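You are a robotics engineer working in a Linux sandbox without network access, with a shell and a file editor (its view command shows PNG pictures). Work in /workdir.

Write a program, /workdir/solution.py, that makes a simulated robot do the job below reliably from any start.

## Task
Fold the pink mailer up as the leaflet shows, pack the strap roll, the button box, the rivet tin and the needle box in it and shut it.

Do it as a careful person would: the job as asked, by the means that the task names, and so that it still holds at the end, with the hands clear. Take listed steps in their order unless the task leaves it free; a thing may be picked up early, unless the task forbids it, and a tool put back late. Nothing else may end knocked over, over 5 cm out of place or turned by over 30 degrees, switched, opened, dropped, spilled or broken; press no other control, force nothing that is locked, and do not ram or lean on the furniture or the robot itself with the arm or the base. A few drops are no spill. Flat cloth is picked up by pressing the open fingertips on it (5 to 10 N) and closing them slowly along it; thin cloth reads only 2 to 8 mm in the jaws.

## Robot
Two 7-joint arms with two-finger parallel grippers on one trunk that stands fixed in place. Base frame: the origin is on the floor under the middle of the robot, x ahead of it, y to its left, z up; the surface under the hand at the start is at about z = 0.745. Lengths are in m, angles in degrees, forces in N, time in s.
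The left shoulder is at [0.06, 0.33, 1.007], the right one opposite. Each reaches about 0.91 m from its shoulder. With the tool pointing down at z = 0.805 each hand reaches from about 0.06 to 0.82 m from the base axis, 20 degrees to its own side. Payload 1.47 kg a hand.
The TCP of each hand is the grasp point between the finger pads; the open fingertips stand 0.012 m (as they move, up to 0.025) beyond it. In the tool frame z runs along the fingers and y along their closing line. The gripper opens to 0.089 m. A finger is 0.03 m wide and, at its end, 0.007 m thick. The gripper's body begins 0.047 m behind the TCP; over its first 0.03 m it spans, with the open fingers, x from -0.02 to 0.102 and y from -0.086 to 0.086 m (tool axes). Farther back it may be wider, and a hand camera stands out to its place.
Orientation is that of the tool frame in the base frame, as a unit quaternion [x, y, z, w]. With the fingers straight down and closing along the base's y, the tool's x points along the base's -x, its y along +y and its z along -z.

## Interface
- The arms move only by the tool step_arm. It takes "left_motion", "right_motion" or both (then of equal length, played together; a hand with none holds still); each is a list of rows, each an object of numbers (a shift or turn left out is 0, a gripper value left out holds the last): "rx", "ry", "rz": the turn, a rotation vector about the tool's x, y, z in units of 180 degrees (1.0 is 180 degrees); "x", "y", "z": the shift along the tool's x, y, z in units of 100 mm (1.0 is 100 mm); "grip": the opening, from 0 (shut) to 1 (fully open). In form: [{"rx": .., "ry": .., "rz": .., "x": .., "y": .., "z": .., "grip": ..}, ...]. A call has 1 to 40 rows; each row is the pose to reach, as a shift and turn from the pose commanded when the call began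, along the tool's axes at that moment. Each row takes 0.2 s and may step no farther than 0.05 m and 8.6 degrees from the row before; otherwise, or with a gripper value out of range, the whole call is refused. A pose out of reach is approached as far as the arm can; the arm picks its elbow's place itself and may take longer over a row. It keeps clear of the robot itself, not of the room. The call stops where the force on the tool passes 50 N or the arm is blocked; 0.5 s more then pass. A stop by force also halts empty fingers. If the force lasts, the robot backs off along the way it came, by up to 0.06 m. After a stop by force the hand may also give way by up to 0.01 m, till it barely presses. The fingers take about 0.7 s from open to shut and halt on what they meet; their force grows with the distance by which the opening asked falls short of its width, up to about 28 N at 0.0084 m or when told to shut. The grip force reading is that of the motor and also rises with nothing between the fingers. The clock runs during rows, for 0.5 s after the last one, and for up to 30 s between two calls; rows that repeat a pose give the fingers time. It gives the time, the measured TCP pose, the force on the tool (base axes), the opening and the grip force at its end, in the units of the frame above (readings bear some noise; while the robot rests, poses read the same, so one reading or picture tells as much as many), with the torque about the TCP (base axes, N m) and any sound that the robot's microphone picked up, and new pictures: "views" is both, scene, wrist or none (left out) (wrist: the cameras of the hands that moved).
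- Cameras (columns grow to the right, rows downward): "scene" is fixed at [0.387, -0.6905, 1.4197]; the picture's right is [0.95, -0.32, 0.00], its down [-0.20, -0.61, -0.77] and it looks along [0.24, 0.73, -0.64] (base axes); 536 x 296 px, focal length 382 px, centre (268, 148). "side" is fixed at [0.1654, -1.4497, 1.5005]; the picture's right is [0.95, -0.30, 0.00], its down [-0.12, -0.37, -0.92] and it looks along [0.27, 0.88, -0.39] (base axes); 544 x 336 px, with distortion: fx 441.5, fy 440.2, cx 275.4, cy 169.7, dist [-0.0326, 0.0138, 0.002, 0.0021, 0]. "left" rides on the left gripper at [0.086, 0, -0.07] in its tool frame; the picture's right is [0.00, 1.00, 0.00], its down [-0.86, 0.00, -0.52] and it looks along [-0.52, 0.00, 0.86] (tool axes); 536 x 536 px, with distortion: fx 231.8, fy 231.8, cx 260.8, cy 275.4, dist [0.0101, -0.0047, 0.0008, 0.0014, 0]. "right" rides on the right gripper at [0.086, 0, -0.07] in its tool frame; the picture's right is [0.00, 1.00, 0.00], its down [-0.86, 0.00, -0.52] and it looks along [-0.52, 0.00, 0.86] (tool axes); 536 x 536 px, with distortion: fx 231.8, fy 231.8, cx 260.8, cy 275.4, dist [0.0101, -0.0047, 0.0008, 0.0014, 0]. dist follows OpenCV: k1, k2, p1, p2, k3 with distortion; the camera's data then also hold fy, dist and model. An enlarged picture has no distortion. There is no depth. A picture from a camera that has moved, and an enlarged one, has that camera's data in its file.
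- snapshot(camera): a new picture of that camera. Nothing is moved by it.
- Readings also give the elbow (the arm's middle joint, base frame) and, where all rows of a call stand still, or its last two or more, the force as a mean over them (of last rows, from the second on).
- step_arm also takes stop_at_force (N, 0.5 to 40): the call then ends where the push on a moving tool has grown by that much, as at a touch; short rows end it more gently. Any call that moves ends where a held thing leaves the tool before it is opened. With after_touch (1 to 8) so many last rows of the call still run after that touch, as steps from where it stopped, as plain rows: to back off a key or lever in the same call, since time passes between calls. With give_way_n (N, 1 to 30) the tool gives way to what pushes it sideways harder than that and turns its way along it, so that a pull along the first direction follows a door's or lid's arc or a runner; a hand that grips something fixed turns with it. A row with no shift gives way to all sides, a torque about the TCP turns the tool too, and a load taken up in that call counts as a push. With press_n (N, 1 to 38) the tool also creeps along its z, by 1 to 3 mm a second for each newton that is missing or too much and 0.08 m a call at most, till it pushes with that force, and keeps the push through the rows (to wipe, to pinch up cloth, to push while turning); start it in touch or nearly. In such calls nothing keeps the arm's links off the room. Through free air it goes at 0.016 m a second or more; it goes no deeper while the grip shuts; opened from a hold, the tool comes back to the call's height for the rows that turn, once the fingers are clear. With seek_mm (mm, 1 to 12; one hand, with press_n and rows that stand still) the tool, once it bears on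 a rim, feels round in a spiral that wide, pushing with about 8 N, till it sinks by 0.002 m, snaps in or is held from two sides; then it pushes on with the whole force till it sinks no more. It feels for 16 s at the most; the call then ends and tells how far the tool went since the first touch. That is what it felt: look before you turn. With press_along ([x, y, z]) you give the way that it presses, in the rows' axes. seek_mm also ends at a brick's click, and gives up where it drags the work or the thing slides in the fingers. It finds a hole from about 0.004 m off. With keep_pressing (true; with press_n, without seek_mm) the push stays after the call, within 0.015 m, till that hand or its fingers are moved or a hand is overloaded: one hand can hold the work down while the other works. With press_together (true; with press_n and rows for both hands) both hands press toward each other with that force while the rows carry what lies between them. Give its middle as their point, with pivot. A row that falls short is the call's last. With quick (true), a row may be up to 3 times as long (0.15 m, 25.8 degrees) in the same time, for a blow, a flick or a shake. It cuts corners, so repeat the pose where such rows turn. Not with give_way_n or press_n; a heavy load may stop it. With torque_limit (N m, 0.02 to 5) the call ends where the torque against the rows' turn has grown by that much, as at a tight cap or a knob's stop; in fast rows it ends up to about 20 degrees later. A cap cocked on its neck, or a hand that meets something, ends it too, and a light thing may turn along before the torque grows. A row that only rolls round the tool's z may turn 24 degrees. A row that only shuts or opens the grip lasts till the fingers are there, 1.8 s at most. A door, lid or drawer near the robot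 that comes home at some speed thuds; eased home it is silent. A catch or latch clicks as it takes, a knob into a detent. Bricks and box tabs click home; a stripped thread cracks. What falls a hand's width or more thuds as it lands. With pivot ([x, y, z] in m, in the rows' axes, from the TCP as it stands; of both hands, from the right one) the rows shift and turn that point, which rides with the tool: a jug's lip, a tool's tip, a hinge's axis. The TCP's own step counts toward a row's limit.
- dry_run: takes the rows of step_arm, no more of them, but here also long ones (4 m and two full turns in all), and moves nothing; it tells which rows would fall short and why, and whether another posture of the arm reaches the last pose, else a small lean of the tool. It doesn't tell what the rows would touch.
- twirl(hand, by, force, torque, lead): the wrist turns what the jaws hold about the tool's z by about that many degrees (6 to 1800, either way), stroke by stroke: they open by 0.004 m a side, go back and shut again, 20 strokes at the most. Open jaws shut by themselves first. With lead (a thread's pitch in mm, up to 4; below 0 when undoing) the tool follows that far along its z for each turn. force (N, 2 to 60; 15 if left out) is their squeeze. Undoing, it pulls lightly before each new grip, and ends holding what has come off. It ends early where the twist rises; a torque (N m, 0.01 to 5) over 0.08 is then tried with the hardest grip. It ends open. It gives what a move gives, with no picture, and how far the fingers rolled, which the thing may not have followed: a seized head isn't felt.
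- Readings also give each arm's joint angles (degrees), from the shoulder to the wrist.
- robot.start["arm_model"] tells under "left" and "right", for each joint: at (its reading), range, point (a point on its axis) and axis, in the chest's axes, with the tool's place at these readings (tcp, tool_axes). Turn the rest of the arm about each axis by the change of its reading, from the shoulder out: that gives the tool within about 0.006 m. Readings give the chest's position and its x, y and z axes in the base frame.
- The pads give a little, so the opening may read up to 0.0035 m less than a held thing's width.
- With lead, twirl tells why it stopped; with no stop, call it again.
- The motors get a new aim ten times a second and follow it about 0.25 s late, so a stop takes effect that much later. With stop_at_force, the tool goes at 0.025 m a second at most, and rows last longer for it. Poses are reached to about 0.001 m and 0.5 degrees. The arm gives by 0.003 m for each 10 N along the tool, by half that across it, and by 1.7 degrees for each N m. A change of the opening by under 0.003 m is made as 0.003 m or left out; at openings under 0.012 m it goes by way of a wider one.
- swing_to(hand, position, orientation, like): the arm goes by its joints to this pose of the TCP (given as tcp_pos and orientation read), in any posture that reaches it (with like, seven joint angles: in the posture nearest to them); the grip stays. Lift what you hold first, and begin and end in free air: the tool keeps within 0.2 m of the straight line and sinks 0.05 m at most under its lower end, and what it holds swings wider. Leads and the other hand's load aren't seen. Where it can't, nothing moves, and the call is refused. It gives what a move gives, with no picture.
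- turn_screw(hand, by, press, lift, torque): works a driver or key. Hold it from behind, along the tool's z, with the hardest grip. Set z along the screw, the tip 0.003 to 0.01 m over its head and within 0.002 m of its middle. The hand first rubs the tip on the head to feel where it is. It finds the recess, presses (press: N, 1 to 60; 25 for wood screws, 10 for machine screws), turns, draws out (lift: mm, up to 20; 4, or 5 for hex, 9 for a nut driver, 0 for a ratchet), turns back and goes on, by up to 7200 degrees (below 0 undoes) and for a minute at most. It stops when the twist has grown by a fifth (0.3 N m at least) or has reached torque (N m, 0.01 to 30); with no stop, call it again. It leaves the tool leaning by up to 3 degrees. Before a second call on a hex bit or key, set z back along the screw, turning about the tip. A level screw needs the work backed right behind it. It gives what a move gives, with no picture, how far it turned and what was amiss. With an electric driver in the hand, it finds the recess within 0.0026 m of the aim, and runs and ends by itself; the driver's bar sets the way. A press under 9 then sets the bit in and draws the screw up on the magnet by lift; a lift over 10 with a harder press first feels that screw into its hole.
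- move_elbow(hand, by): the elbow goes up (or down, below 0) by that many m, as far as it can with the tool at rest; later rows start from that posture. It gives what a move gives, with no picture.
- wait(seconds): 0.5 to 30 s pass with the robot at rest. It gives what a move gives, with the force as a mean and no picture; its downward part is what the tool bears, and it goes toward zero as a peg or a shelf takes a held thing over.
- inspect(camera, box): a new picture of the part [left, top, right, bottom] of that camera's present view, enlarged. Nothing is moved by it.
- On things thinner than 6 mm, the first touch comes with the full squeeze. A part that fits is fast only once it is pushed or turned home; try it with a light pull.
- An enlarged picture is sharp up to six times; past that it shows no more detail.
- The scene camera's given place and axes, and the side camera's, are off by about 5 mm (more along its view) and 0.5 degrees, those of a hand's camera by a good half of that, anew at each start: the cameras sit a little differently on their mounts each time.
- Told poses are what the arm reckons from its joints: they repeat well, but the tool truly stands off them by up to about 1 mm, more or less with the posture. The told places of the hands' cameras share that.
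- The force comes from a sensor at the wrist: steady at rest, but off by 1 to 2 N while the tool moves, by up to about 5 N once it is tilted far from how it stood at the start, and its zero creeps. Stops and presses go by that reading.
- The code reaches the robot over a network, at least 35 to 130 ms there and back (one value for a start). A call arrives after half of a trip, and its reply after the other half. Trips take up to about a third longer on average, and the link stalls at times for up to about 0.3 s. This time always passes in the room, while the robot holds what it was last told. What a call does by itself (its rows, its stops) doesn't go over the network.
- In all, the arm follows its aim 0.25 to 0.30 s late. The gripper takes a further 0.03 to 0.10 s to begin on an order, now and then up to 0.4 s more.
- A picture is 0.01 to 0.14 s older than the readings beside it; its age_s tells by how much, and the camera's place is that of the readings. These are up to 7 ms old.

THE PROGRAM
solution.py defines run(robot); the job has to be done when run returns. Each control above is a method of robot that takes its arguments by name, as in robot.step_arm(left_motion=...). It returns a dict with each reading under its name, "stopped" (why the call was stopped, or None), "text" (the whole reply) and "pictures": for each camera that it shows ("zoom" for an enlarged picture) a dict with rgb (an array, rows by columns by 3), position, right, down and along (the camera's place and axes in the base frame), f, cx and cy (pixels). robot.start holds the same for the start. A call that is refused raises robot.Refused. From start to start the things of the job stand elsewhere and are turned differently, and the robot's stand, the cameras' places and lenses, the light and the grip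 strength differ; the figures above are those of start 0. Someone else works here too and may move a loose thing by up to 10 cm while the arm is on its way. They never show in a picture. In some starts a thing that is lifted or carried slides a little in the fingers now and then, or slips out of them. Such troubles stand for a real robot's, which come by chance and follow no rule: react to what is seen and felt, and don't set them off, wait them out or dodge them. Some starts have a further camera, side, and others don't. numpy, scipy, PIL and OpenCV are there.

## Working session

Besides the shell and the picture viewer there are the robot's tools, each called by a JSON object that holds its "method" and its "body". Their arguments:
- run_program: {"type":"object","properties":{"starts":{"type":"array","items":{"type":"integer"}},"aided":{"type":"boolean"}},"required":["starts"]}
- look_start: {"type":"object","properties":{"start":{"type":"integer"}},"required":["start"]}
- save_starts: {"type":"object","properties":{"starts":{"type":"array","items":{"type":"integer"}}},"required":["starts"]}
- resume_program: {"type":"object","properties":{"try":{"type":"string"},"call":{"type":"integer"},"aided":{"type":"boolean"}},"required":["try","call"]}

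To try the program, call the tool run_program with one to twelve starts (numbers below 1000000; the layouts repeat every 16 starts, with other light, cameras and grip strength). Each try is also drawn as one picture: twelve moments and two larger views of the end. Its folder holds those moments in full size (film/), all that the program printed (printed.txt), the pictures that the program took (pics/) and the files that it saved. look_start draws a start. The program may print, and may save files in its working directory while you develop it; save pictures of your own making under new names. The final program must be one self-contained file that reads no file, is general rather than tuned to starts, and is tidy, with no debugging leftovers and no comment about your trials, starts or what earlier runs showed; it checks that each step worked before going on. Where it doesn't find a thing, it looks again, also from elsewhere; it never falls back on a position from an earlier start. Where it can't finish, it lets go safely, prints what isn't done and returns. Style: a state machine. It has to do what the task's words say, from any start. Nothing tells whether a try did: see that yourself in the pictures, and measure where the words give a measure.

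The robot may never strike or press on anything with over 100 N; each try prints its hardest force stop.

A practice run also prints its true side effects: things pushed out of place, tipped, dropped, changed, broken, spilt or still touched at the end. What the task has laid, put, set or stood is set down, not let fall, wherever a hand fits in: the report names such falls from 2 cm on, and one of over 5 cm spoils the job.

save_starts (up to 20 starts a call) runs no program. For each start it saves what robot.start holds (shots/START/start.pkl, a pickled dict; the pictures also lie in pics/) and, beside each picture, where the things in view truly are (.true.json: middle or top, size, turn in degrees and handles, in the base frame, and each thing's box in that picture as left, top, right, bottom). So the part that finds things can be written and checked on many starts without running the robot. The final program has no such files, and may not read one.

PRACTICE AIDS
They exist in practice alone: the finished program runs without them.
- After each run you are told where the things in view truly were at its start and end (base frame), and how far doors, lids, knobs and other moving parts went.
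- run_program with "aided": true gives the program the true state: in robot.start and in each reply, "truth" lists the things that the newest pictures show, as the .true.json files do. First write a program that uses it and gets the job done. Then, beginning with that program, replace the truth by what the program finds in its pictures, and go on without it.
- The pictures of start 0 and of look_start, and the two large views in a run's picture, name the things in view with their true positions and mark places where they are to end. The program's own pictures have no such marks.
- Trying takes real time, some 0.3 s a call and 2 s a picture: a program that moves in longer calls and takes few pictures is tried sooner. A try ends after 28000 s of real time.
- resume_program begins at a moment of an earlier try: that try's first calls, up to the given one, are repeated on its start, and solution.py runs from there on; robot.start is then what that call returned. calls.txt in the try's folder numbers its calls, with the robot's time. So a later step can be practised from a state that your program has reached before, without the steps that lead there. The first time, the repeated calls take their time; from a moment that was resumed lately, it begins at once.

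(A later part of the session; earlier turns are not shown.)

```bash
cd /workdir; cat dev/rig.py; cat dev/dbg.py
```

```text
import re

import numpy as np
import cv2
from scipy.optimize import least_squares
from scipy.spatial.transform import Rotation

# Lengths are in mm and angles in degrees unless a name says otherwise.
HANDS = {1: "left", -1: "right"}
DOWN = np.diag([-1.0, 1.0, -1.0])       # fingers down, closing along v, camera towards the robot
HALF_TURN = np.diag([-1.0, -1.0, 1.0])
UP = np.array([0.0, 0.0, 1.0])
JAW = 88.8
TABLE = 745.0
CARD = 3.0
ELBOW_UP = [20, 0, 0, 120, 0, 65, -140]  # joint angles of an easy posture over the table


def sin(a):
    return np.sin(np.radians(a))


def cos(a):
    return np.cos(np.radians(a))


def turn(axis, a):
    return Rotation.from_euler(axis, a, degrees=True).as_matrix()


def span(a, b, step):
    """Evenly spaced values after a, up to and including b."""
    return np.linspace(a, b, int(np.ceil(abs(b - a) / step - 1e-6)) + 1)[1:]


def tip_length(width):
    """How far the fingertips stand beyond the TCP at this opening."""
    return np.interp(width / JAW, [0, .1, .2, .35, .5, .62, .75, .88, 1], [24.1, 24.8, 25.1, 24.9, 23.7, 22.1, 19.6, 16.4, 12.3])


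class Pose:
    """TCP place and axes in the base frame, and the opening."""

    def __init__(self, p, R, width):
        self.p, self.R, self.width = np.array(p, float), R, float(width)

    def shifted(self, d, width=None):
        return Pose(self.p + d, self.R, self.width if width is None else width)

    def toward(self, other, t):
        rotvec = Rotation.from_matrix(self.R.T @ other.R).as_rotvec()
        return Pose(self.p + t * (other.p - self.p), self.R @ Rotation.from_rotvec(t * rotvec).as_matrix(),
                    self.width + t * (other.width - self.width))

    def angle_to(self, other):
        return np.degrees(Rotation.from_matrix(self.R.T @ other.R).magnitude())


class Frame:
    """The mailer's floor: u towards the lid, v to the left, z up from the table."""

    def __init__(self, x, y, yaw, z=TABLE):
        self.origin, self.yaw, self.R = np.array([x, y, z], float), yaw, turn("z", yaw)

    def point(self, p, side=1):
        return self.origin + (np.asarray(p, float) * [1, side, 1]) @ self.R.T

    def local(self, p, side=1):
        return ((np.asarray(p, float) - self.origin) @ self.R) * [1, side, 1]

    def pose(self, side, tip, R, width, pad=0, across=0):
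        """Pose that puts a fingertip point at tip; written for the left hand, mirrored for the right.

        pad is +1 or -1 for the end of that finger's pad and 0 for the point between the two."""
        mirror = np.diag([1.0, side, 1.0])
        tcp = np.asarray(tip, float) - R @ [across, pad * width / 2, tip_length(width)]
        return Pose(self.point(tcp, side), self.R @ mirror @ R @ mirror, width)


class Trouble(Exception):
    """A step did not turn out as it should."""


class Rig:
    """Turns lists of poses into step_arm rows and keeps track of what was commanded."""

    def __init__(self, robot):
        self.robot = robot
        self.reply = robot.start
        self.aim = {s: self.measured(s) for s in HANDS}
        self.unsure = {s: False for s in HANDS}
        self.heard = ""
        self.shoulder = 1000 * np.add(robot.start["arm_model"]["left"]["point"][0], robot.start["chest position"])

    def read(self, side, name):
        return np.array(self.reply[HANDS[side] + "_" + name], float)

    def measured(self, side):
        return Pose(1000 * self.read(side, "tcp_pos"), Rotation.from_quat(self.read(side, "orientation")).as_matrix(),
                    1000 * self.read(side, "width"))

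    def force(self, side):
        return self.read(side, "contact_force")

    def resync(self, side):
        now = self.measured(side)
        self.aim[side] = Pose(now.p, now.R, self.aim[side].width)

    def dense(self, side, waypoints, step, swing):
        poses, last = [], self.aim[side]
        for goal in waypoints:
            count = max(1, np.linalg.norm(goal.p - last.p) / step, last.angle_to(goal) / swing)
            poses += [last.toward(goal, t) for t in span(0, 1, 1 / np.ceil(count))]
            last = goal
        return poses

    def rows(self, side, poses):
        start, rows = self.aim[side], []
        for pose in poses:
            shift = start.R.T @ (pose.p - start.p) / 100
            rotvec = Rotation.from_matrix(start.R.T @ pose.R).as_rotvec() / np.pi
            values = [*shift, *rotvec, np.clip(pose.width / JAW, 0, 1)]
            rows.append(dict(zip(("x", "y", "z", "rx", "ry", "rz", "grip"), map(float, values))))
        return rows

    def call(self, chunk, options):
        """One step_arm call; tells what kept it from its last row, if anything."""
        self.reply = self.robot.step_arm(**{HANDS[s] + "_motion": self.rows(s, poses) for s, poses in chunk.items()}, **options)
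        self.heard += " ".join(line for line in self.reply["text"].split("\n") if re.search("sound|click|thud|heard|microph", line))
        short = self.reply["stopped"] or " ".join(line for line in self.reply["text"].split("\n") if "out of reach" in line)
        for s, poses in chunk.items():
            self.aim[s] = poses[-1]
            if short or "press_n" in options:
                self.resync(s)
                self.unsure[s] = True
            elif self.unsure[s] and np.linalg.norm(self.force(s)) < 1.5:
                self.resync(s)
                self.unsure[s] = False
        if short and "stop_at_force" not in options and "left the" not in short: print("   SHORT", short[:170], [self.read(s, "joint angles").round() for s in HANDS], [self.force(s) for s in HANDS])  # dbg
        return short

    def raise_elbow(self, side):
        """Raises an elbow that has sagged to either side, since a wall may stand close by."""
        shoulder = self.shoulder * [1, side, 1]
        way = (self.aim[side].p - 260 * self.aim[side].R[:, 2] - shoulder)[:2]
        if abs(np.linalg.det([way / np.linalg.norm(way), (1000 * self.read(side, "elbow") - shoulder)[:2]])) > 35:
            self.reply = self.robot.move_elbow(hand=HANDS[side], by=.3)

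    def swing(self, side, pose):
        self.reply = self.robot.swing_to(hand=HANDS[side], position=(pose.p / 1000).tolist(),
                                         orientation=Rotation.from_matrix(pose.R).as_quat().tolist(), like=ELBOW_UP)
        self.resync(side)

    def plan(self, paths, step, swing):
        todo = {s: self.dense(s, way, step, swing) for s, way in paths.items()}
        length = max(map(len, todo.values()))
        return {s: poses + poses[-1:] * (length - len(poses)) for s, poses in todo.items()}, length

    def move(self, paths, step=45, swing=8.3, slack=6, **options):
        """Plays {side: waypoints}. With stop_at_force it tells whether something was touched."""
        if swing > 8.6:
            options["quick"] = True
        for _ in range(12):
            todo, length = self.plan(paths, step, swing)
            done = 40
            short = self.call({s: poses[:done] for s, poses in todo.items()}, options)
            if "as much as was asked" in short:
                return True
            if "passed its limit" in short or "blocked" in short:
                raise Trouble("a hand ran into something")
            if "left the tool" in short:
                done = int(re.search(r"row (\d+)", short).group(1)) - 1
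            if done >= length:
                if short and any(np.linalg.norm(self.aim[s].p - poses[-1].p) > slack or self.aim[s].angle_to(poses[-1]) > 1.5 * slack
                                 for s, poses in todo.items()):
                    raise Trouble("a pose is out of reach")
                return False
            paths = {s: poses[done:] for s, poses in todo.items()}
        raise Trouble("a move kept being stopped")

    def go(self, side, *waypoints, **options):
        return self.move({side: waypoints}, **options)

    def travel(self, paths):
        """A brisk move through free air, with the elbows up."""
        for s in paths:
            self.raise_elbow(s)
        self.move(paths, step=60, swing=18, slack=25)

    def press(self, side, direction, newtons, waypoints, **options):
        along = [float(x) for x in self.aim[side].R.T @ direction]
        self.go(side, *waypoints, press_n=newtons, press_along=along, slack=np.inf, **options)

    def wait(self, seconds):
        self.reply = self.robot.wait(seconds=seconds)


# ---- debugging
def _T(r):
    return {t['name'].replace('pink mailer','').strip():t for t in r.get('truth',[])}
def _ab(n): return ''.join(w[0] for w in n.replace(' wall','').replace('wall ','').replace('lid wing','wing').replace(' flap','').split())
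def _say(self,tag='',z=0,log=False):
    r=self.rig.reply; t=_T(r)
    s=' '.join(_ab(n)+'=%.0f'%x['now'] for n,x in sorted(t.items()) if 'now' in x and abs(x['now'])>1.5)
    b=t.get('')
    if z: s+=' Z '+' '.join(_ab(n)+'=%.0f'%(1000*x['centre'][2]-746.5) for n,x in sorted(t.items()) if 'now' in x and _ab(n) in('lbe','rbe','li','ri','t','b'))
    f=lambda k:' '.join('%.1f'%x for x in r[k+'_contact_force'])
    print('%.0f'%r['time'],tag,'|',s,'|',b and '%.0f %.0f %.0f y%.0f t%.0f'%(*(1000*np.array(b['centre'])),b['yaw']+90,b['tilt']) or '','| L',f('left'),'R',f('right'),self.rig.heard[getattr(self,'told',0):],file=open('log.txt','a')); self.told=len(self.rig.heard)
def _seen(self,views,m):
    self.say('SEEN %.1f %.1f y%.1f %s mis %.2f'%(m['x'],m['y'],m['yaw'],' '.join(_ab(n)+'=%.0f'%m[n] for n in sorted(self.loose)),mismatch(views,m)),log=True)
    import pickle
    self.count=getattr(self,'count',0)+1
    for v in views:
        im=v.rgb[...,::-1].copy(); cs,_=cv2.findContours((v.draw(m)>.5).astype(np.uint8),cv2.RETR_LIST,cv2.CHAIN_APPROX_NONE); cv2.drawContours(im,cs,-1,(0,255,0),1)
        cv2.imwrite('fit%02d_%s.jpg'%(self.count,v.hand),(im*(.7+.3*v.clear[...,None])).astype(np.uint8))
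Job.say=_say; Job.seen=_seen
_view=Job.view
def _view2(self,s,reply=None,**k):
    if reply is None:
        reply=self.robot.snapshot(camera=HANDS[s])
        if 'truth' in reply: self.rig.reply={**self.rig.reply,'truth':reply['truth']}
    return _view(self,s,reply,**k)
Job.view=_view2
_ARM={'left': {'at': [71.76, -25.66, -42.3, 123.94, -17.4, 76.39, -143.34], 'range': [[-175.0, 175.0], [-116.0, 118.0], [-175.0, 175.0], [-3.0, 181.0], [-175.0, 175.0], [-95.0, 178.0], [-175.0, 175.0]], 'point': [[0.06, 0.33, 0.0], [0.06, 0.33, 0.0], [0.0203, 0.4505, 0.2641], [0.0648, 0.4283, 0.2809], [0.3596, 0.2378, 0.2713], [0.3596, 0.2378, 0.2713], [0.4204, 0.1925, 0.1742]], 'axis': [[0.0, 0.0, -1.0], [0.9498, 0.313, 0.0], [0.1355, -0.4112, -0.9014], [0.5125, 0.8077, -0.2914], [-0.7791, 0.5801, 0.2376], [0.5971, 0.8022, -0.0009], [0.0024, -0.0006, 1.0]], 'slides': [False, False, False, False, False, False, False], 'tcp': [0.42, 0.1926, 0.0244], 'tool_axes': [[-1.0, 0.0, 0.0024], [0.0, 1.0, 0.0006], [-0.0024, 0.0006, -1.0]]}, 'right': {'at': [83.4, -16.67, -49.47, 112.56, -12.84, 78.74, -142.3], 'range': [[-175.0, 175.0], [-116.0, 118.0], [-175.0, 175.0], [-3.0, 181.0], [-175.0, 175.0], [-95.0, 178.0], [-175.0, 175.0]], 'point': [[0.06, -0.33, 0.0], [0.06, -0.33, 0.0], [0.0503, -0.4135, 0.2807], [0.0937, -0.3856, 0.2905], [0.3817, -0.1848, 0.2976], [0.3817, -0.1848, 0.2976], [0.4418, -0.1383, 0.2006]], 'axis': [[0.0, 0.0, 1.0], [-0.9934, 0.1149, 0.0], [-0.033, -0.2849, 0.958], [-0.5619, 0.798, 0.218], [0.7759, 0.5998, -0.1955], [-0.6116, 0.7912, 0.0], [-0.0002, -0.0001, -1.0]], 'slides': [False, False, False, False, False, False, False], 'tcp': [0.4418, -0.1383, 0.0508], 'tool_axes': [[-1.0, 0.0, 0.0002], [0.0, 1.0, -0.0001], [-0.0002, -0.0001, -1.0]]}}
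def _plain(x):
    if isinstance(x,Frame): return ('Frame',*map(float,x.origin[:2]),float(x.yaw))
    if isinstance(x,Pose): return ('Pose',x.p.tolist(),x.R.tolist(),x.width)
    if isinstance(x,np.ndarray): return ('arr',x.round(3).tolist())
    if isinstance(x,dict): return {k:_plain(v) for k,v in x.items()}
    if isinstance(x,list): return [_plain(v) for v in x]
    if isinstance(x,(float,np.floating)): return round(float(x),3)
    return x
def _rich(x):
    if isinstance(x,tuple) and x and x[0]=='Frame': return Frame(*x[1:])
    if isinstance(x,tuple) and x and x[0]=='Pose': return Pose(x[1],np.array(x[2]),x[3])
    if isinstance(x,tuple) and x and x[0]=='arr': return np.array(x[1],np.float32)
    if isinstance(x,dict): return {k:_rich(v) for k,v in x.items()}
    if isinstance(x,list): return [_rich(v) for v in x]
    return x
def _dump(job,state):
    d={k:_plain(v) for k,v in vars(job).items() if k not in('robot','rig','last','count')}
    open('state_%s.txt'%state,'w').write(repr(dict(d,aim=_plain(job.rig.aim),time=job.rig.reply['time'])))
Job.mark=_dump
class _Spy:
    def __init__(s,robot): s.r=robot; s.start=robot.start; s.Refused=robot.Refused; s.q=[robot.start[h+'_joint angles'] for h in('left','right')]
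    def __getattr__(s,name):
        def f(**k):
            import pickle,sys
            r=getattr(s.r,name)(**k)
            if name in('step_arm','move_elbow','swing_to'):
                fr=sys._getframe(); names=[]
                while fr: names.append(fr.f_code.co_name); fr=fr.f_back
                q=[r[h+'_joint angles'] for h in('left','right')]
                pickle.dump(dict(name=name,k=k,q0=s.q,q=q,t=r['time'],stopped=r['stopped'],where=[n for n in names if hasattr(Job,n)][:3],f=[r[h+'_contact_force'] for h in('left','right')]),open('spy.pkl','ab')); s.q=q
            return r
        return f
def make(robot,init=None):
    robot=_Spy(robot)
    robot.start.setdefault('arm_model',_ARM)
    job=Job(robot)
    if init:
        init=_rich(init); init.pop('time',0); job.rig.aim=init.pop('aim',job.rig.aim)
        for k,v in init.items(): setattr(job,k,v)
    return job
def drive(robot,state='survey',until='done',init=None):
    job=make(robot,init)
    try:
        while state not in(until,'done'):
            print('==',state,'%.1f'%job.rig.reply['time'],file=open('log.txt','a'))
            _dump(job,state)
            state=getattr(job,state)()
        _dump(job,state)
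    except Trouble as e:
        print('TROUBLE',e); job.say()
        for c in('left','right','scene'): robot.snapshot(camera=c)
    return job
```

```bash
cd /workdir; cat dev/see.py
```

```text
# ---------------------------------------------------------------- the mailer's shape

def rectangle(u0, u1, v0, v1):
    return [(u0, v0), (u1, v0), (u1, v1), (u0, v1)]


def mailer_panels():
    """name: (parent, point on the crease, direction away from it, outline), all in the flat blank."""
    notch = [(-124 + 10 * sin(a), -10 * cos(a)) for a in range(0, 181, 30)]
    tuck = [(244.3, 81.5), (282, 81.5), (291, 78), (296, 72), (298.5, 63)]
    panels = {"floor": (None, (0, 0), (1, 0), rectangle(-61.5, 61.5, -98, 98)),
              "front": ("floor", (-61.5, 0), (-1, 0), [(-61.5, -95), (-124, -95), *notch, (-124, 95), (-61.5, 95)]),
              "back": ("floor", (61.5, 0), (1, 0), rectangle(61.5, 124.5, -95, 95)),
              "lid": ("back", (124.5, 0), (1, 0), rectangle(124.5, 244.3, -87, 87)),
              "tuck": ("lid", (244.3, 0), (1, 0), tuck + [(u, -v) for u, v in tuck[::-1]])}
    ear = [(64, 95), (122, 95), (119.5, 127.5), (106.5, 151.3), (64, 151.3)]
    wing = [(125, 87), (127, 96), (133, 107), (155, 127), (177, 140), (217, 140), (235, 87)]
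    tabs = [(55.5, 228), (41, 228), (40, 230.3), (22, 230.3), (21, 228)]
    inner = [(-58, 168), (58, 168), *tabs, *[(-u, v) for u, v in tabs[::-1]]]
    for s, side in HANDS.items():
        for name, parent, v, outline in (("front ear", "front", 95, [(-u, v) for u, v in ear]), ("back ear", "back", 95, ear),
                                         ("outer", "floor", 98, rectangle(-63, 63, 98, 161)),
                                         ("top", side + " outer", 161, rectangle(-58, 58, 161, 168)),
                                         ("inner", side + " top", 168, inner), ("wing", "lid", 87, wing)):
            panels[f"{side} {name}"] = (parent, (0, s * v), (0, s), [(a, s * b) for a, b in outline])
    return panels


PANELS = mailer_panels()


def placements(model):
    """Rotation and shift that take each panel from the flat blank to the base frame."""
    box = Frame(model["x"], model["y"], model["yaw"])
    placed = {"floor": (box.R, box.origin)}
    for name, (parent, (u, v), (du, dv), _) in list(PANELS.items())[1:]:
        fold = turn("y", -du * model.get(name, 0)) if du else turn("x", dv * model.get(name, 0))
        crease = np.array([u, v, CARD / 2])
        R, shift = placed[parent]
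        placed[name] = (R @ fold, shift + R @ (crease - fold @ crease))
    return placed


def lifted(outline, z):
    return np.column_stack([outline, np.full(len(outline), z)])


def cut_edges(name):
    """Indices of the outline's edges that are cut, not creased."""
    outline = np.array(PANELS[name][3], float)
    creases = [(np.array(at), np.array(way)) for other, (parent, at, way, _) in PANELS.items() if parent and name in (other, parent)]
    return [i for i in range(len(outline)) if not any(np.abs((outline[[i - 1, i]] - at) @ way).max() < .1 for at, way in creases)]


SLOTS = [lifted(rectangle(e * 19.5, e * 43.5, s * 89.7, s * 92.7), 1.5) for e in (1, -1) for s in (1, -1)]
CUTS = {name: cut_edges(name) for name in PANELS}


# ---------------------------------------------------------------- pictures

MOUNT = ("pitch", "pan", "roll", "right", "down", "along", "bleed")     # a hand camera's errors; bleed is of edges, in pixels
OPEN_TIP = np.array([14.1, 49.6, 12.3])                         # what the camera sees as the end of an open finger
BALL = np.array([(cos(a) * cos(b), sin(a) * cos(b), sin(b)) for a in range(0, 360, 30) for b in range(-90, 91, 30)])


def arm_balls(tool, elbow):
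    """Balls that cover a hand and its forearm."""
    spots = [((0, s * (tool.width / 2 + 3), z), 16) for s in (1, -1) for z in (12, -4)]
    spots += [((0, s * y, z), r) for s in (1, -1) for y, z, r in ((12 + tool.width / 2, -30, 22), (25 + tool.width / 4, -60, 32), (25, -100, 45))]
    spots += [((88, 0, -80), 26), ((55, 0, -105), 26), ((0, 0, -150), 55), ((0, 0, -200), 58)]
    wrist = tool.p - 260 * tool.R[:, 2]
    return [(tool.p + tool.R @ at, r) for at, r in spots] + [(wrist + t * (elbow - wrist), 65) for t in np.linspace(0, 1, 8)]


class View:
    """An undistorted hand-camera picture with its colours told relative to the table's."""

    def __init__(self, hand, picture, tool, table=None, other=None):
        self.hand, self.tool = hand, tool
        self.K = np.array([[picture["f"], 0, picture["cx"] - .5], [0, picture.get("fy", picture["f"]), picture["cy"] - .5], [0, 0, 1]])
        self.rgb = cv2.undistort(np.ascontiguousarray(picture["rgb"]), self.K, np.array(picture.get("dist", np.zeros(5)), float))
        self.told = 1000 * np.array(picture["position"], float), np.column_stack([picture["right"], picture["down"], picture["along"]])
        self.mount({})
        logs = np.log(cv2.GaussianBlur(self.rgb.astype(np.float32), (0, 0), .7) + 6)
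        colour = np.dstack([logs[..., 0] - logs[..., 1], logs[..., 2] - logs[..., 1], logs[..., 1]]).astype(np.float32)
        self.table = self.table_colour(colour) if table is None else table
        self.red, self.blue, self.light = np.moveaxis(colour - self.table, 2, 0)
        self.pink = ramp(self.red + self.blue, .26, .46) * ramp(self.red, .14, .22) * ramp(self.blue, .02, .08) * (self.light > -1.9)
        disc = cv2.getStructuringElement(cv2.MORPH_ELLIPSE, (5, 5))
        light = np.ascontiguousarray(self.light)
        striped = cv2.morphologyEx(light, cv2.MORPH_CLOSE, disc) - cv2.morphologyEx(light, cv2.MORPH_OPEN, disc)
        self.pink *= 1 - ramp(striped, .12, .3)
        self.clear = self.unhidden(other)

    @staticmethod
    def table_colour(colour):
        """The table is the large, bright, greenest part of the picture."""
        pixels = cv2.blur(colour, (7, 7))[:420:3, ::3].reshape(-1, 3)
        pixels = pixels[pixels[:, 2] > np.percentile(pixels[:, 2], 90) - .6]
        magenta = pixels[:, 0] + pixels[:, 1]
        return np.median(pixels[magenta < np.percentile(magenta, 8) + .06], axis=0)

    def unhidden(self, other):
        """The part of the picture that this hand and the other arm, given as balls, leave free."""
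        hidden = np.zeros(self.pink.shape, np.uint8)
        half, tip = self.tool.width / 2, tip_length(self.tool.width)
        for s in (1, -1):
            for block in ([(0, 0), (8, 0), (0, 42), (16, 42)], [(-14, 40), (18, 36), (-25, 62), (55, 60)]):
                corners = np.array([(x, s * (half + y), tip - back) for y, back in block for x in (-16, 16)])
                cv2.fillConvexPoly(hidden, cv2.convexHull(self.project(self.tool.p + corners @ self.tool.R.T).astype(np.int32)), 1)
        for centre, radius in other or ():
            if (centre - self.place) @ self.axes[:, 2] > radius / 2:
                ball = centre + radius * BALL
                cv2.fillConvexPoly(hidden, cv2.convexHull(np.clip(self.project(ball), -3e3, 3e3).astype(np.int32)), 1)
        hidden = cv2.dilate(hidden, np.ones((17, 17), np.uint8))
        hidden[410:], hidden[:3], hidden[:, :3], hidden[:, -3:] = 1, 1, 1, 1
        return 1 - hidden.astype(np.float32)

    def mount(self, model):
        offsets = np.array([model.get(f"{self.hand} {name}", 0) for name in MOUNT])
        place, axes = self.told
        self.place, self.axes = place + axes @ offsets[3:6], axes @ turn("xyz", offsets[:3])
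        return self

    def project(self, points):
        seen = (points - self.place) @ self.axes
        return (seen / np.maximum(seen[..., 2:], 8)) @ self.K[:2].T

    def on_plane(self, pixels, z):
        rays = np.column_stack([pixels, np.ones(len(pixels))]) @ np.linalg.inv(self.K).T @ self.axes.T
        return self.place + rays * ((z - self.place[2]) / rays[:, 2:])

    def fingertips(self):
        """Pairs of a fingertip's place and the pixel where it shows, for fully open fingers."""
        found = []
        for s in (1, -1) if self.tool.width > JAW - 1 else ():
            tip = self.tool.p + self.tool.R @ (OPEN_TIP * [1, s, 1])
            left, top = np.round(self.project(tip)).astype(int) - 24
            patch = np.exp(self.light[top:top + 48, left:left + 48])
            ground = np.percentile(patch[:8], 10)
            dark = 1 - ramp(patch, .35 * ground, .85 * ground)
            rows = np.flatnonzero((dark > .5).sum(axis=1) > 5)
            if ground > .55 and len(rows) and 8 < rows[0] < 38:
                end = dark[rows[0] - 4:rows[0] + 4]
                column = end[5:].sum(axis=0) @ np.arange(48) / end[5:].sum()
                row = rows[0] + 3.5 - end[:, int(column) - 2:int(column) + 4].sum(axis=0).mean()
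                found.append((tip, np.array([left + column, top + row])))
        return found

    def draw(self, model):
        """Where the picture would be pink: on the card's faces, but not on its cut edges."""
        self.mount(model)
        canvas = np.zeros((2 * len(self.rgb),) * 2, np.uint8)
        fixed = lambda points: np.round((self.project(points) * 2 + .5) * 16).astype(np.int32)
        layers = []
        for name, (R, shift) in placements(model).items():
            faces = [lifted(PANELS[name][3], z) @ R.T + shift for z in (0, CARD)]
            middle = faces[0].mean(axis=0)
            if (self.place - middle) @ R[:, 2] < 0:
                faces.reverse()
            layers.append((middle[2] > TABLE + 6, -np.linalg.norm(self.place - middle), name, faces))
        for raised, _, name, (far, near) in sorted(layers, key=lambda layer: layer[:2]):
            near, far = fixed(near), fixed(far)
            for i in CUTS[name] if raised else ():
                cv2.fillConvexPoly(canvas, np.array([near[i - 1], near[i], far[i], far[i - 1]]), 0, shift=4)
            cv2.fillPoly(canvas, [near], 255, shift=4)
            if name == "floor":
                cv2.fillPoly(canvas, [fixed(Frame(model["x"], model["y"], model["yaw"]).point(slot)) for slot in SLOTS], 60, shift=4)
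        drawn = cv2.resize(canvas, None, fx=.5, fy=.5, interpolation=cv2.INTER_AREA).astype(np.float32) / 255
        rim = cv2.morphologyEx(drawn, cv2.MORPH_GRADIENT, cv2.getStructuringElement(cv2.MORPH_CROSS, (3, 3)))
        return drawn + rim * model.get(self.hand + " bleed", 0) / 2


def ramp(x, low, high):
    return np.clip((x - low) / (high - low), 0, 1)


def misfit(views, model, blur):
    shrink, parts = max(1, int(blur / 1.5)), []
    for view in views:
        gap = cv2.resize((view.draw(model) - view.pink) * view.clear, None, fx=1 / shrink, fy=1 / shrink, interpolation=cv2.INTER_AREA)
        parts.append(cv2.GaussianBlur(gap, (0, 0), blur / shrink).ravel() * shrink)
    return np.concatenate(parts)


def fit(views, model, names, blurs=(8, 8, 4, 4, 2, 2, 1.2, 1.2), also=lambda model: []):
    """Adjusts the named values of the model till its drawing matches the pictures."""
    model = dict(model)
    for blur in blurs:
        errors = lambda changes: np.concatenate([misfit(views, {**model, **changes}, blur), also({**model, **changes})])
        steps = np.array([.12 if name.split()[-1] in ("yaw", *MOUNT[:3]) else .4 for name in names]) * blur
        slopes = np.array([errors({name: model.get(name, 0) + step}) - errors({name: model.get(name, 0) - step})
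                           for name, step in zip(names, steps)]) / 2
        used = np.abs(slopes).max(axis=0) > 1e-3
        slopes, now = slopes[:, used], errors({})[used]
        change = np.linalg.solve(slopes @ slopes.T + .1 * np.eye(len(names)), -slopes @ now)
        for name, amount in zip(names, change * steps * min(1, 6 / (np.abs(change).max() + 1e-6))):
            model[name] = model.get(name, 0) + amount
    return model


def calibrate(views, model):
    """Finds the flat blank and, from its perspective and the fingertips, how the cameras really sit."""
    names = [f"{hand} {name}" for hand in sorted({view.hand for view in views}) for name in MOUNT]
    spread = np.resize([.3, .3, .3, 2, 2, 2, 1], len(names))
    tips = [(view, *tip) for view in views for tip in view.mount({}).fingertips()]

    def also(trial):
        return np.concatenate([[trial.get(name, 0) for name in names] / spread] +
                              [2 * (view.mount(trial).project(place) - pixel) for view, place, pixel in tips])
    return fit(views, model, ["x", "y", "yaw"] + names, (4, 3, 2, 2, 1.5, 1.5), also)


def mismatch(views, model):
    """The share of the drawn mailer that the pictures don't bear out, and the reverse."""
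    drawn = [view.draw(model) * view.clear for view in views]
    wrong = sum(cv2.erode(np.abs(d - view.pink * view.clear), np.ones((3, 3))).sum() for d, view in zip(drawn, views))
    return wrong / (sum(d.sum() for d in drawn) + 1)


# ---------------------------------------------------------------- the table from above

CELL = 3.0
GRID = np.dstack(np.meshgrid(np.arange(120, 960, CELL), np.arange(-750, 750, CELL), indexing="ij"))


def from_above(views, layer, z=TABLE + CARD):
    """Map of a picture layer on a level plane, and of where that plane is seen."""
    total, seen = 0, 0
    for view in views:
        pixels = view.project(np.dstack([GRID, np.full(GRID.shape[:2], z)])).astype(np.float32)
        total = total + cv2.remap((layer(view) * view.clear).astype(np.float32), pixels, None, cv2.INTER_LINEAR)
        seen = seen + cv2.remap(view.clear, pixels, None, cv2.INTER_LINEAR)
    return total / np.maximum(seen, 1e-3), seen > .5


def find_blank(views):
    """Rough place of the flat blank, or None."""
    pink, seen = from_above(views, lambda view: view.pink)
    votes, best = np.where(seen, 2 * pink - 1, 0).astype(np.float32), (0.45, None)
    for yaw in range(-66, 67, 6):
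        stencil = np.zeros((221, 221), np.float32)
        for *_, outline in PANELS.values():
            corners = np.array(outline) @ turn("z", yaw)[:2, :2].T / CELL + 110
            cv2.fillPoly(stencil, [np.round(corners[:, ::-1]).astype(np.int32)], 1)
        score = cv2.filter2D(votes, -1, stencil / stencil.sum(), borderType=cv2.BORDER_CONSTANT)
        if score.max() > best[0]:
            x, y = GRID[np.unravel_index(score.argmax(), score.shape)]
            best = (score.max(), {"x": x, "y": y, "yaw": yaw})
    return best[1]


def find_table_edge(views):
    green, _ = from_above(views, lambda view: (np.abs(view.red) < .09) & (np.abs(view.blue) < .09) & (view.light > -.6), TABLE)
    green = cv2.morphologyEx((green > .5).astype(np.uint8), cv2.MORPH_OPEN, np.ones((5, 5), np.uint8))
    columns = green.any(axis=0) & (np.abs(GRID[0, :, 1]) < 450)
    return np.percentile(GRID[green.argmax(axis=0), 0, 0][columns], 20)


def find_tray_rims(views, edge):
    rim, _ = from_above(views, lambda view: (view.red - view.blue > .3) & (view.red > .1) & (view.light > -.8), TABLE + 10)
    count, labels, stats, _ = cv2.connectedComponentsWithStats(((rim > .45) & (GRID[..., 0] > edge + 15)).astype(np.uint8))
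    return GRID[(labels > 0) & (stats[labels, cv2.CC_STAT_AREA] > 15)]


def work_place(model, edge, rims):
    """Where to fold: square to the robot, within easy reach, with room for a finger beside both flaps."""
    x = min(edge + 215, 495)
    ends = np.array([(u, s * v, 0) for s in (1, -1) for u, v in ((-58, 230), (-30, 230), (0, 230), (30, 230), (58, 230), (120, 150), (200, 141))])

    def room(y, t):
        at = Frame(*((1 - t) * np.array([model["x"], model["y"], model["yaw"]]) + t * np.array([x, y, 0])))
        return np.linalg.norm(at.point(ends)[:, None, :2] - rims, axis=2).min(initial=99)

    def merit(y):
        return min(room(y, 1) - 12, min(room(y, t) for t in (.2, .4, .6, .8)), 25) - .04 * abs(y)
    return Frame(x, max(model["y"] + np.arange(-60, 61, 3), key=merit), 0)
```

```bash
cd /workdir; cat dev/see2.py
```

```text
# ---------------------------------------------------------------- the things to pack

class Item:
    """A flat box or round thing: its size, its colour, and where and how it is set in the mailer."""

    def __init__(self, size, colour, place, lean=0, tilt=0, roll=0, shiny=False):
        self.size, self.colour, self.place = size, colour, place
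        self.lean, self.tilt, self.roll = lean, tilt, roll
        self.round = size[0] == size[1]
        self.width = size[0] if roll else size[1]
        outline = [(cos(a), sin(a)) for a in range(0, 360, 10)] if self.round else rectangle(-1, 1, -1, 1)
        self.corners = np.vstack([lifted(np.array(outline) * size[:2] / 2, z) for z in (size[2] if shiny else 0, size[2])])


ITEMS = {
    "button box": Item((40, 60, 18), lambda v: (v.blue < -.6) & (v.red - v.blue / 4 < .75) & (v.red + v.blue < -.3), (-22, 37), lean=-6),
    "needle box": Item((30, 75, 17), lambda v: (v.red < -.22) & (v.blue > .03) & (v.light > -1.2), (-15, -36), tilt=-4, roll=90),
    "strap roll": Item((52, 52, 20), lambda v: (v.blue > .11) & (v.red > -.05) & (v.blue > v.red + .07) & (v.light < -.4), (30, 33), lean=-4, tilt=18),
    "rivet tin": Item((50, 50, 18), lambda v: (np.abs(v.red - .12) < .09) & (np.abs(v.blue - .095) < .095) & (v.light > -1.2), (30, -33), lean=-4, tilt=18, shiny=True),
}
TRAY = TABLE + 5
ROSE = np.array([(cos(a), sin(a)) for a in range(0, 360, 10)]).T


def match_item(view, item, outline, z):
    """The place at which the item's silhouette best fits an outline in the picture, and by how many mm the two differ."""
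    extent, middle = (outline @ ROSE).max(axis=0) + .5, view.on_plane(outline, z + item.size[2] / 2).mean(axis=0)
    gaps = lambda p: (view.project(Frame(*p, z).point(item.corners)) @ ROSE).max(axis=0) - extent
    start = min(([*middle[:2], yaw] for yaw in ([0] if item.round else range(-90, 90, 15))), key=lambda p: np.std(gaps(p)))
    found = least_squares(gaps, start, x_scale=[1, 1, 2], loss="soft_l1", max_nfev=20)
    return Frame(*found.x, z), np.sqrt(np.mean(found.fun ** 2)) * ((middle - view.place) @ view.axes[:, 2]) / view.K[0, 0]


def find_item(views, item, z=TRAY):
    """Place of the item as it stands on a level surface, and how badly it fits (in mm); the place is None if nothing is like it."""
    best = None, 7
    for view in views:
        mask = cv2.morphologyEx((item.colour(view) * view.clear).astype(np.uint8), cv2.MORPH_OPEN, np.ones((3, 3), np.uint8))
        for contour in cv2.findContours(mask, cv2.RETR_EXTERNAL, cv2.CHAIN_APPROX_SIMPLE)[0]:
            outline = cv2.convexHull(contour)[:, 0].astype(float)
            ground = view.on_plane(outline, z + item.size[2])
            share = cv2.contourArea(ground[:, :2].astype(np.float32)) / (item.size[0] * item.size[1])
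            in_reach = np.all((ground[:, 0] > 250) & (ground[:, 0] < 820) & (np.abs(ground[:, 1]) < 700))
            if in_reach and .3 < share < 3 and cv2.contourArea(contour) > .6 * cv2.contourArea(cv2.convexHull(contour)):
                best = min(best, match_item(view, item, outline, z), key=lambda found: found[1])
    return best
```

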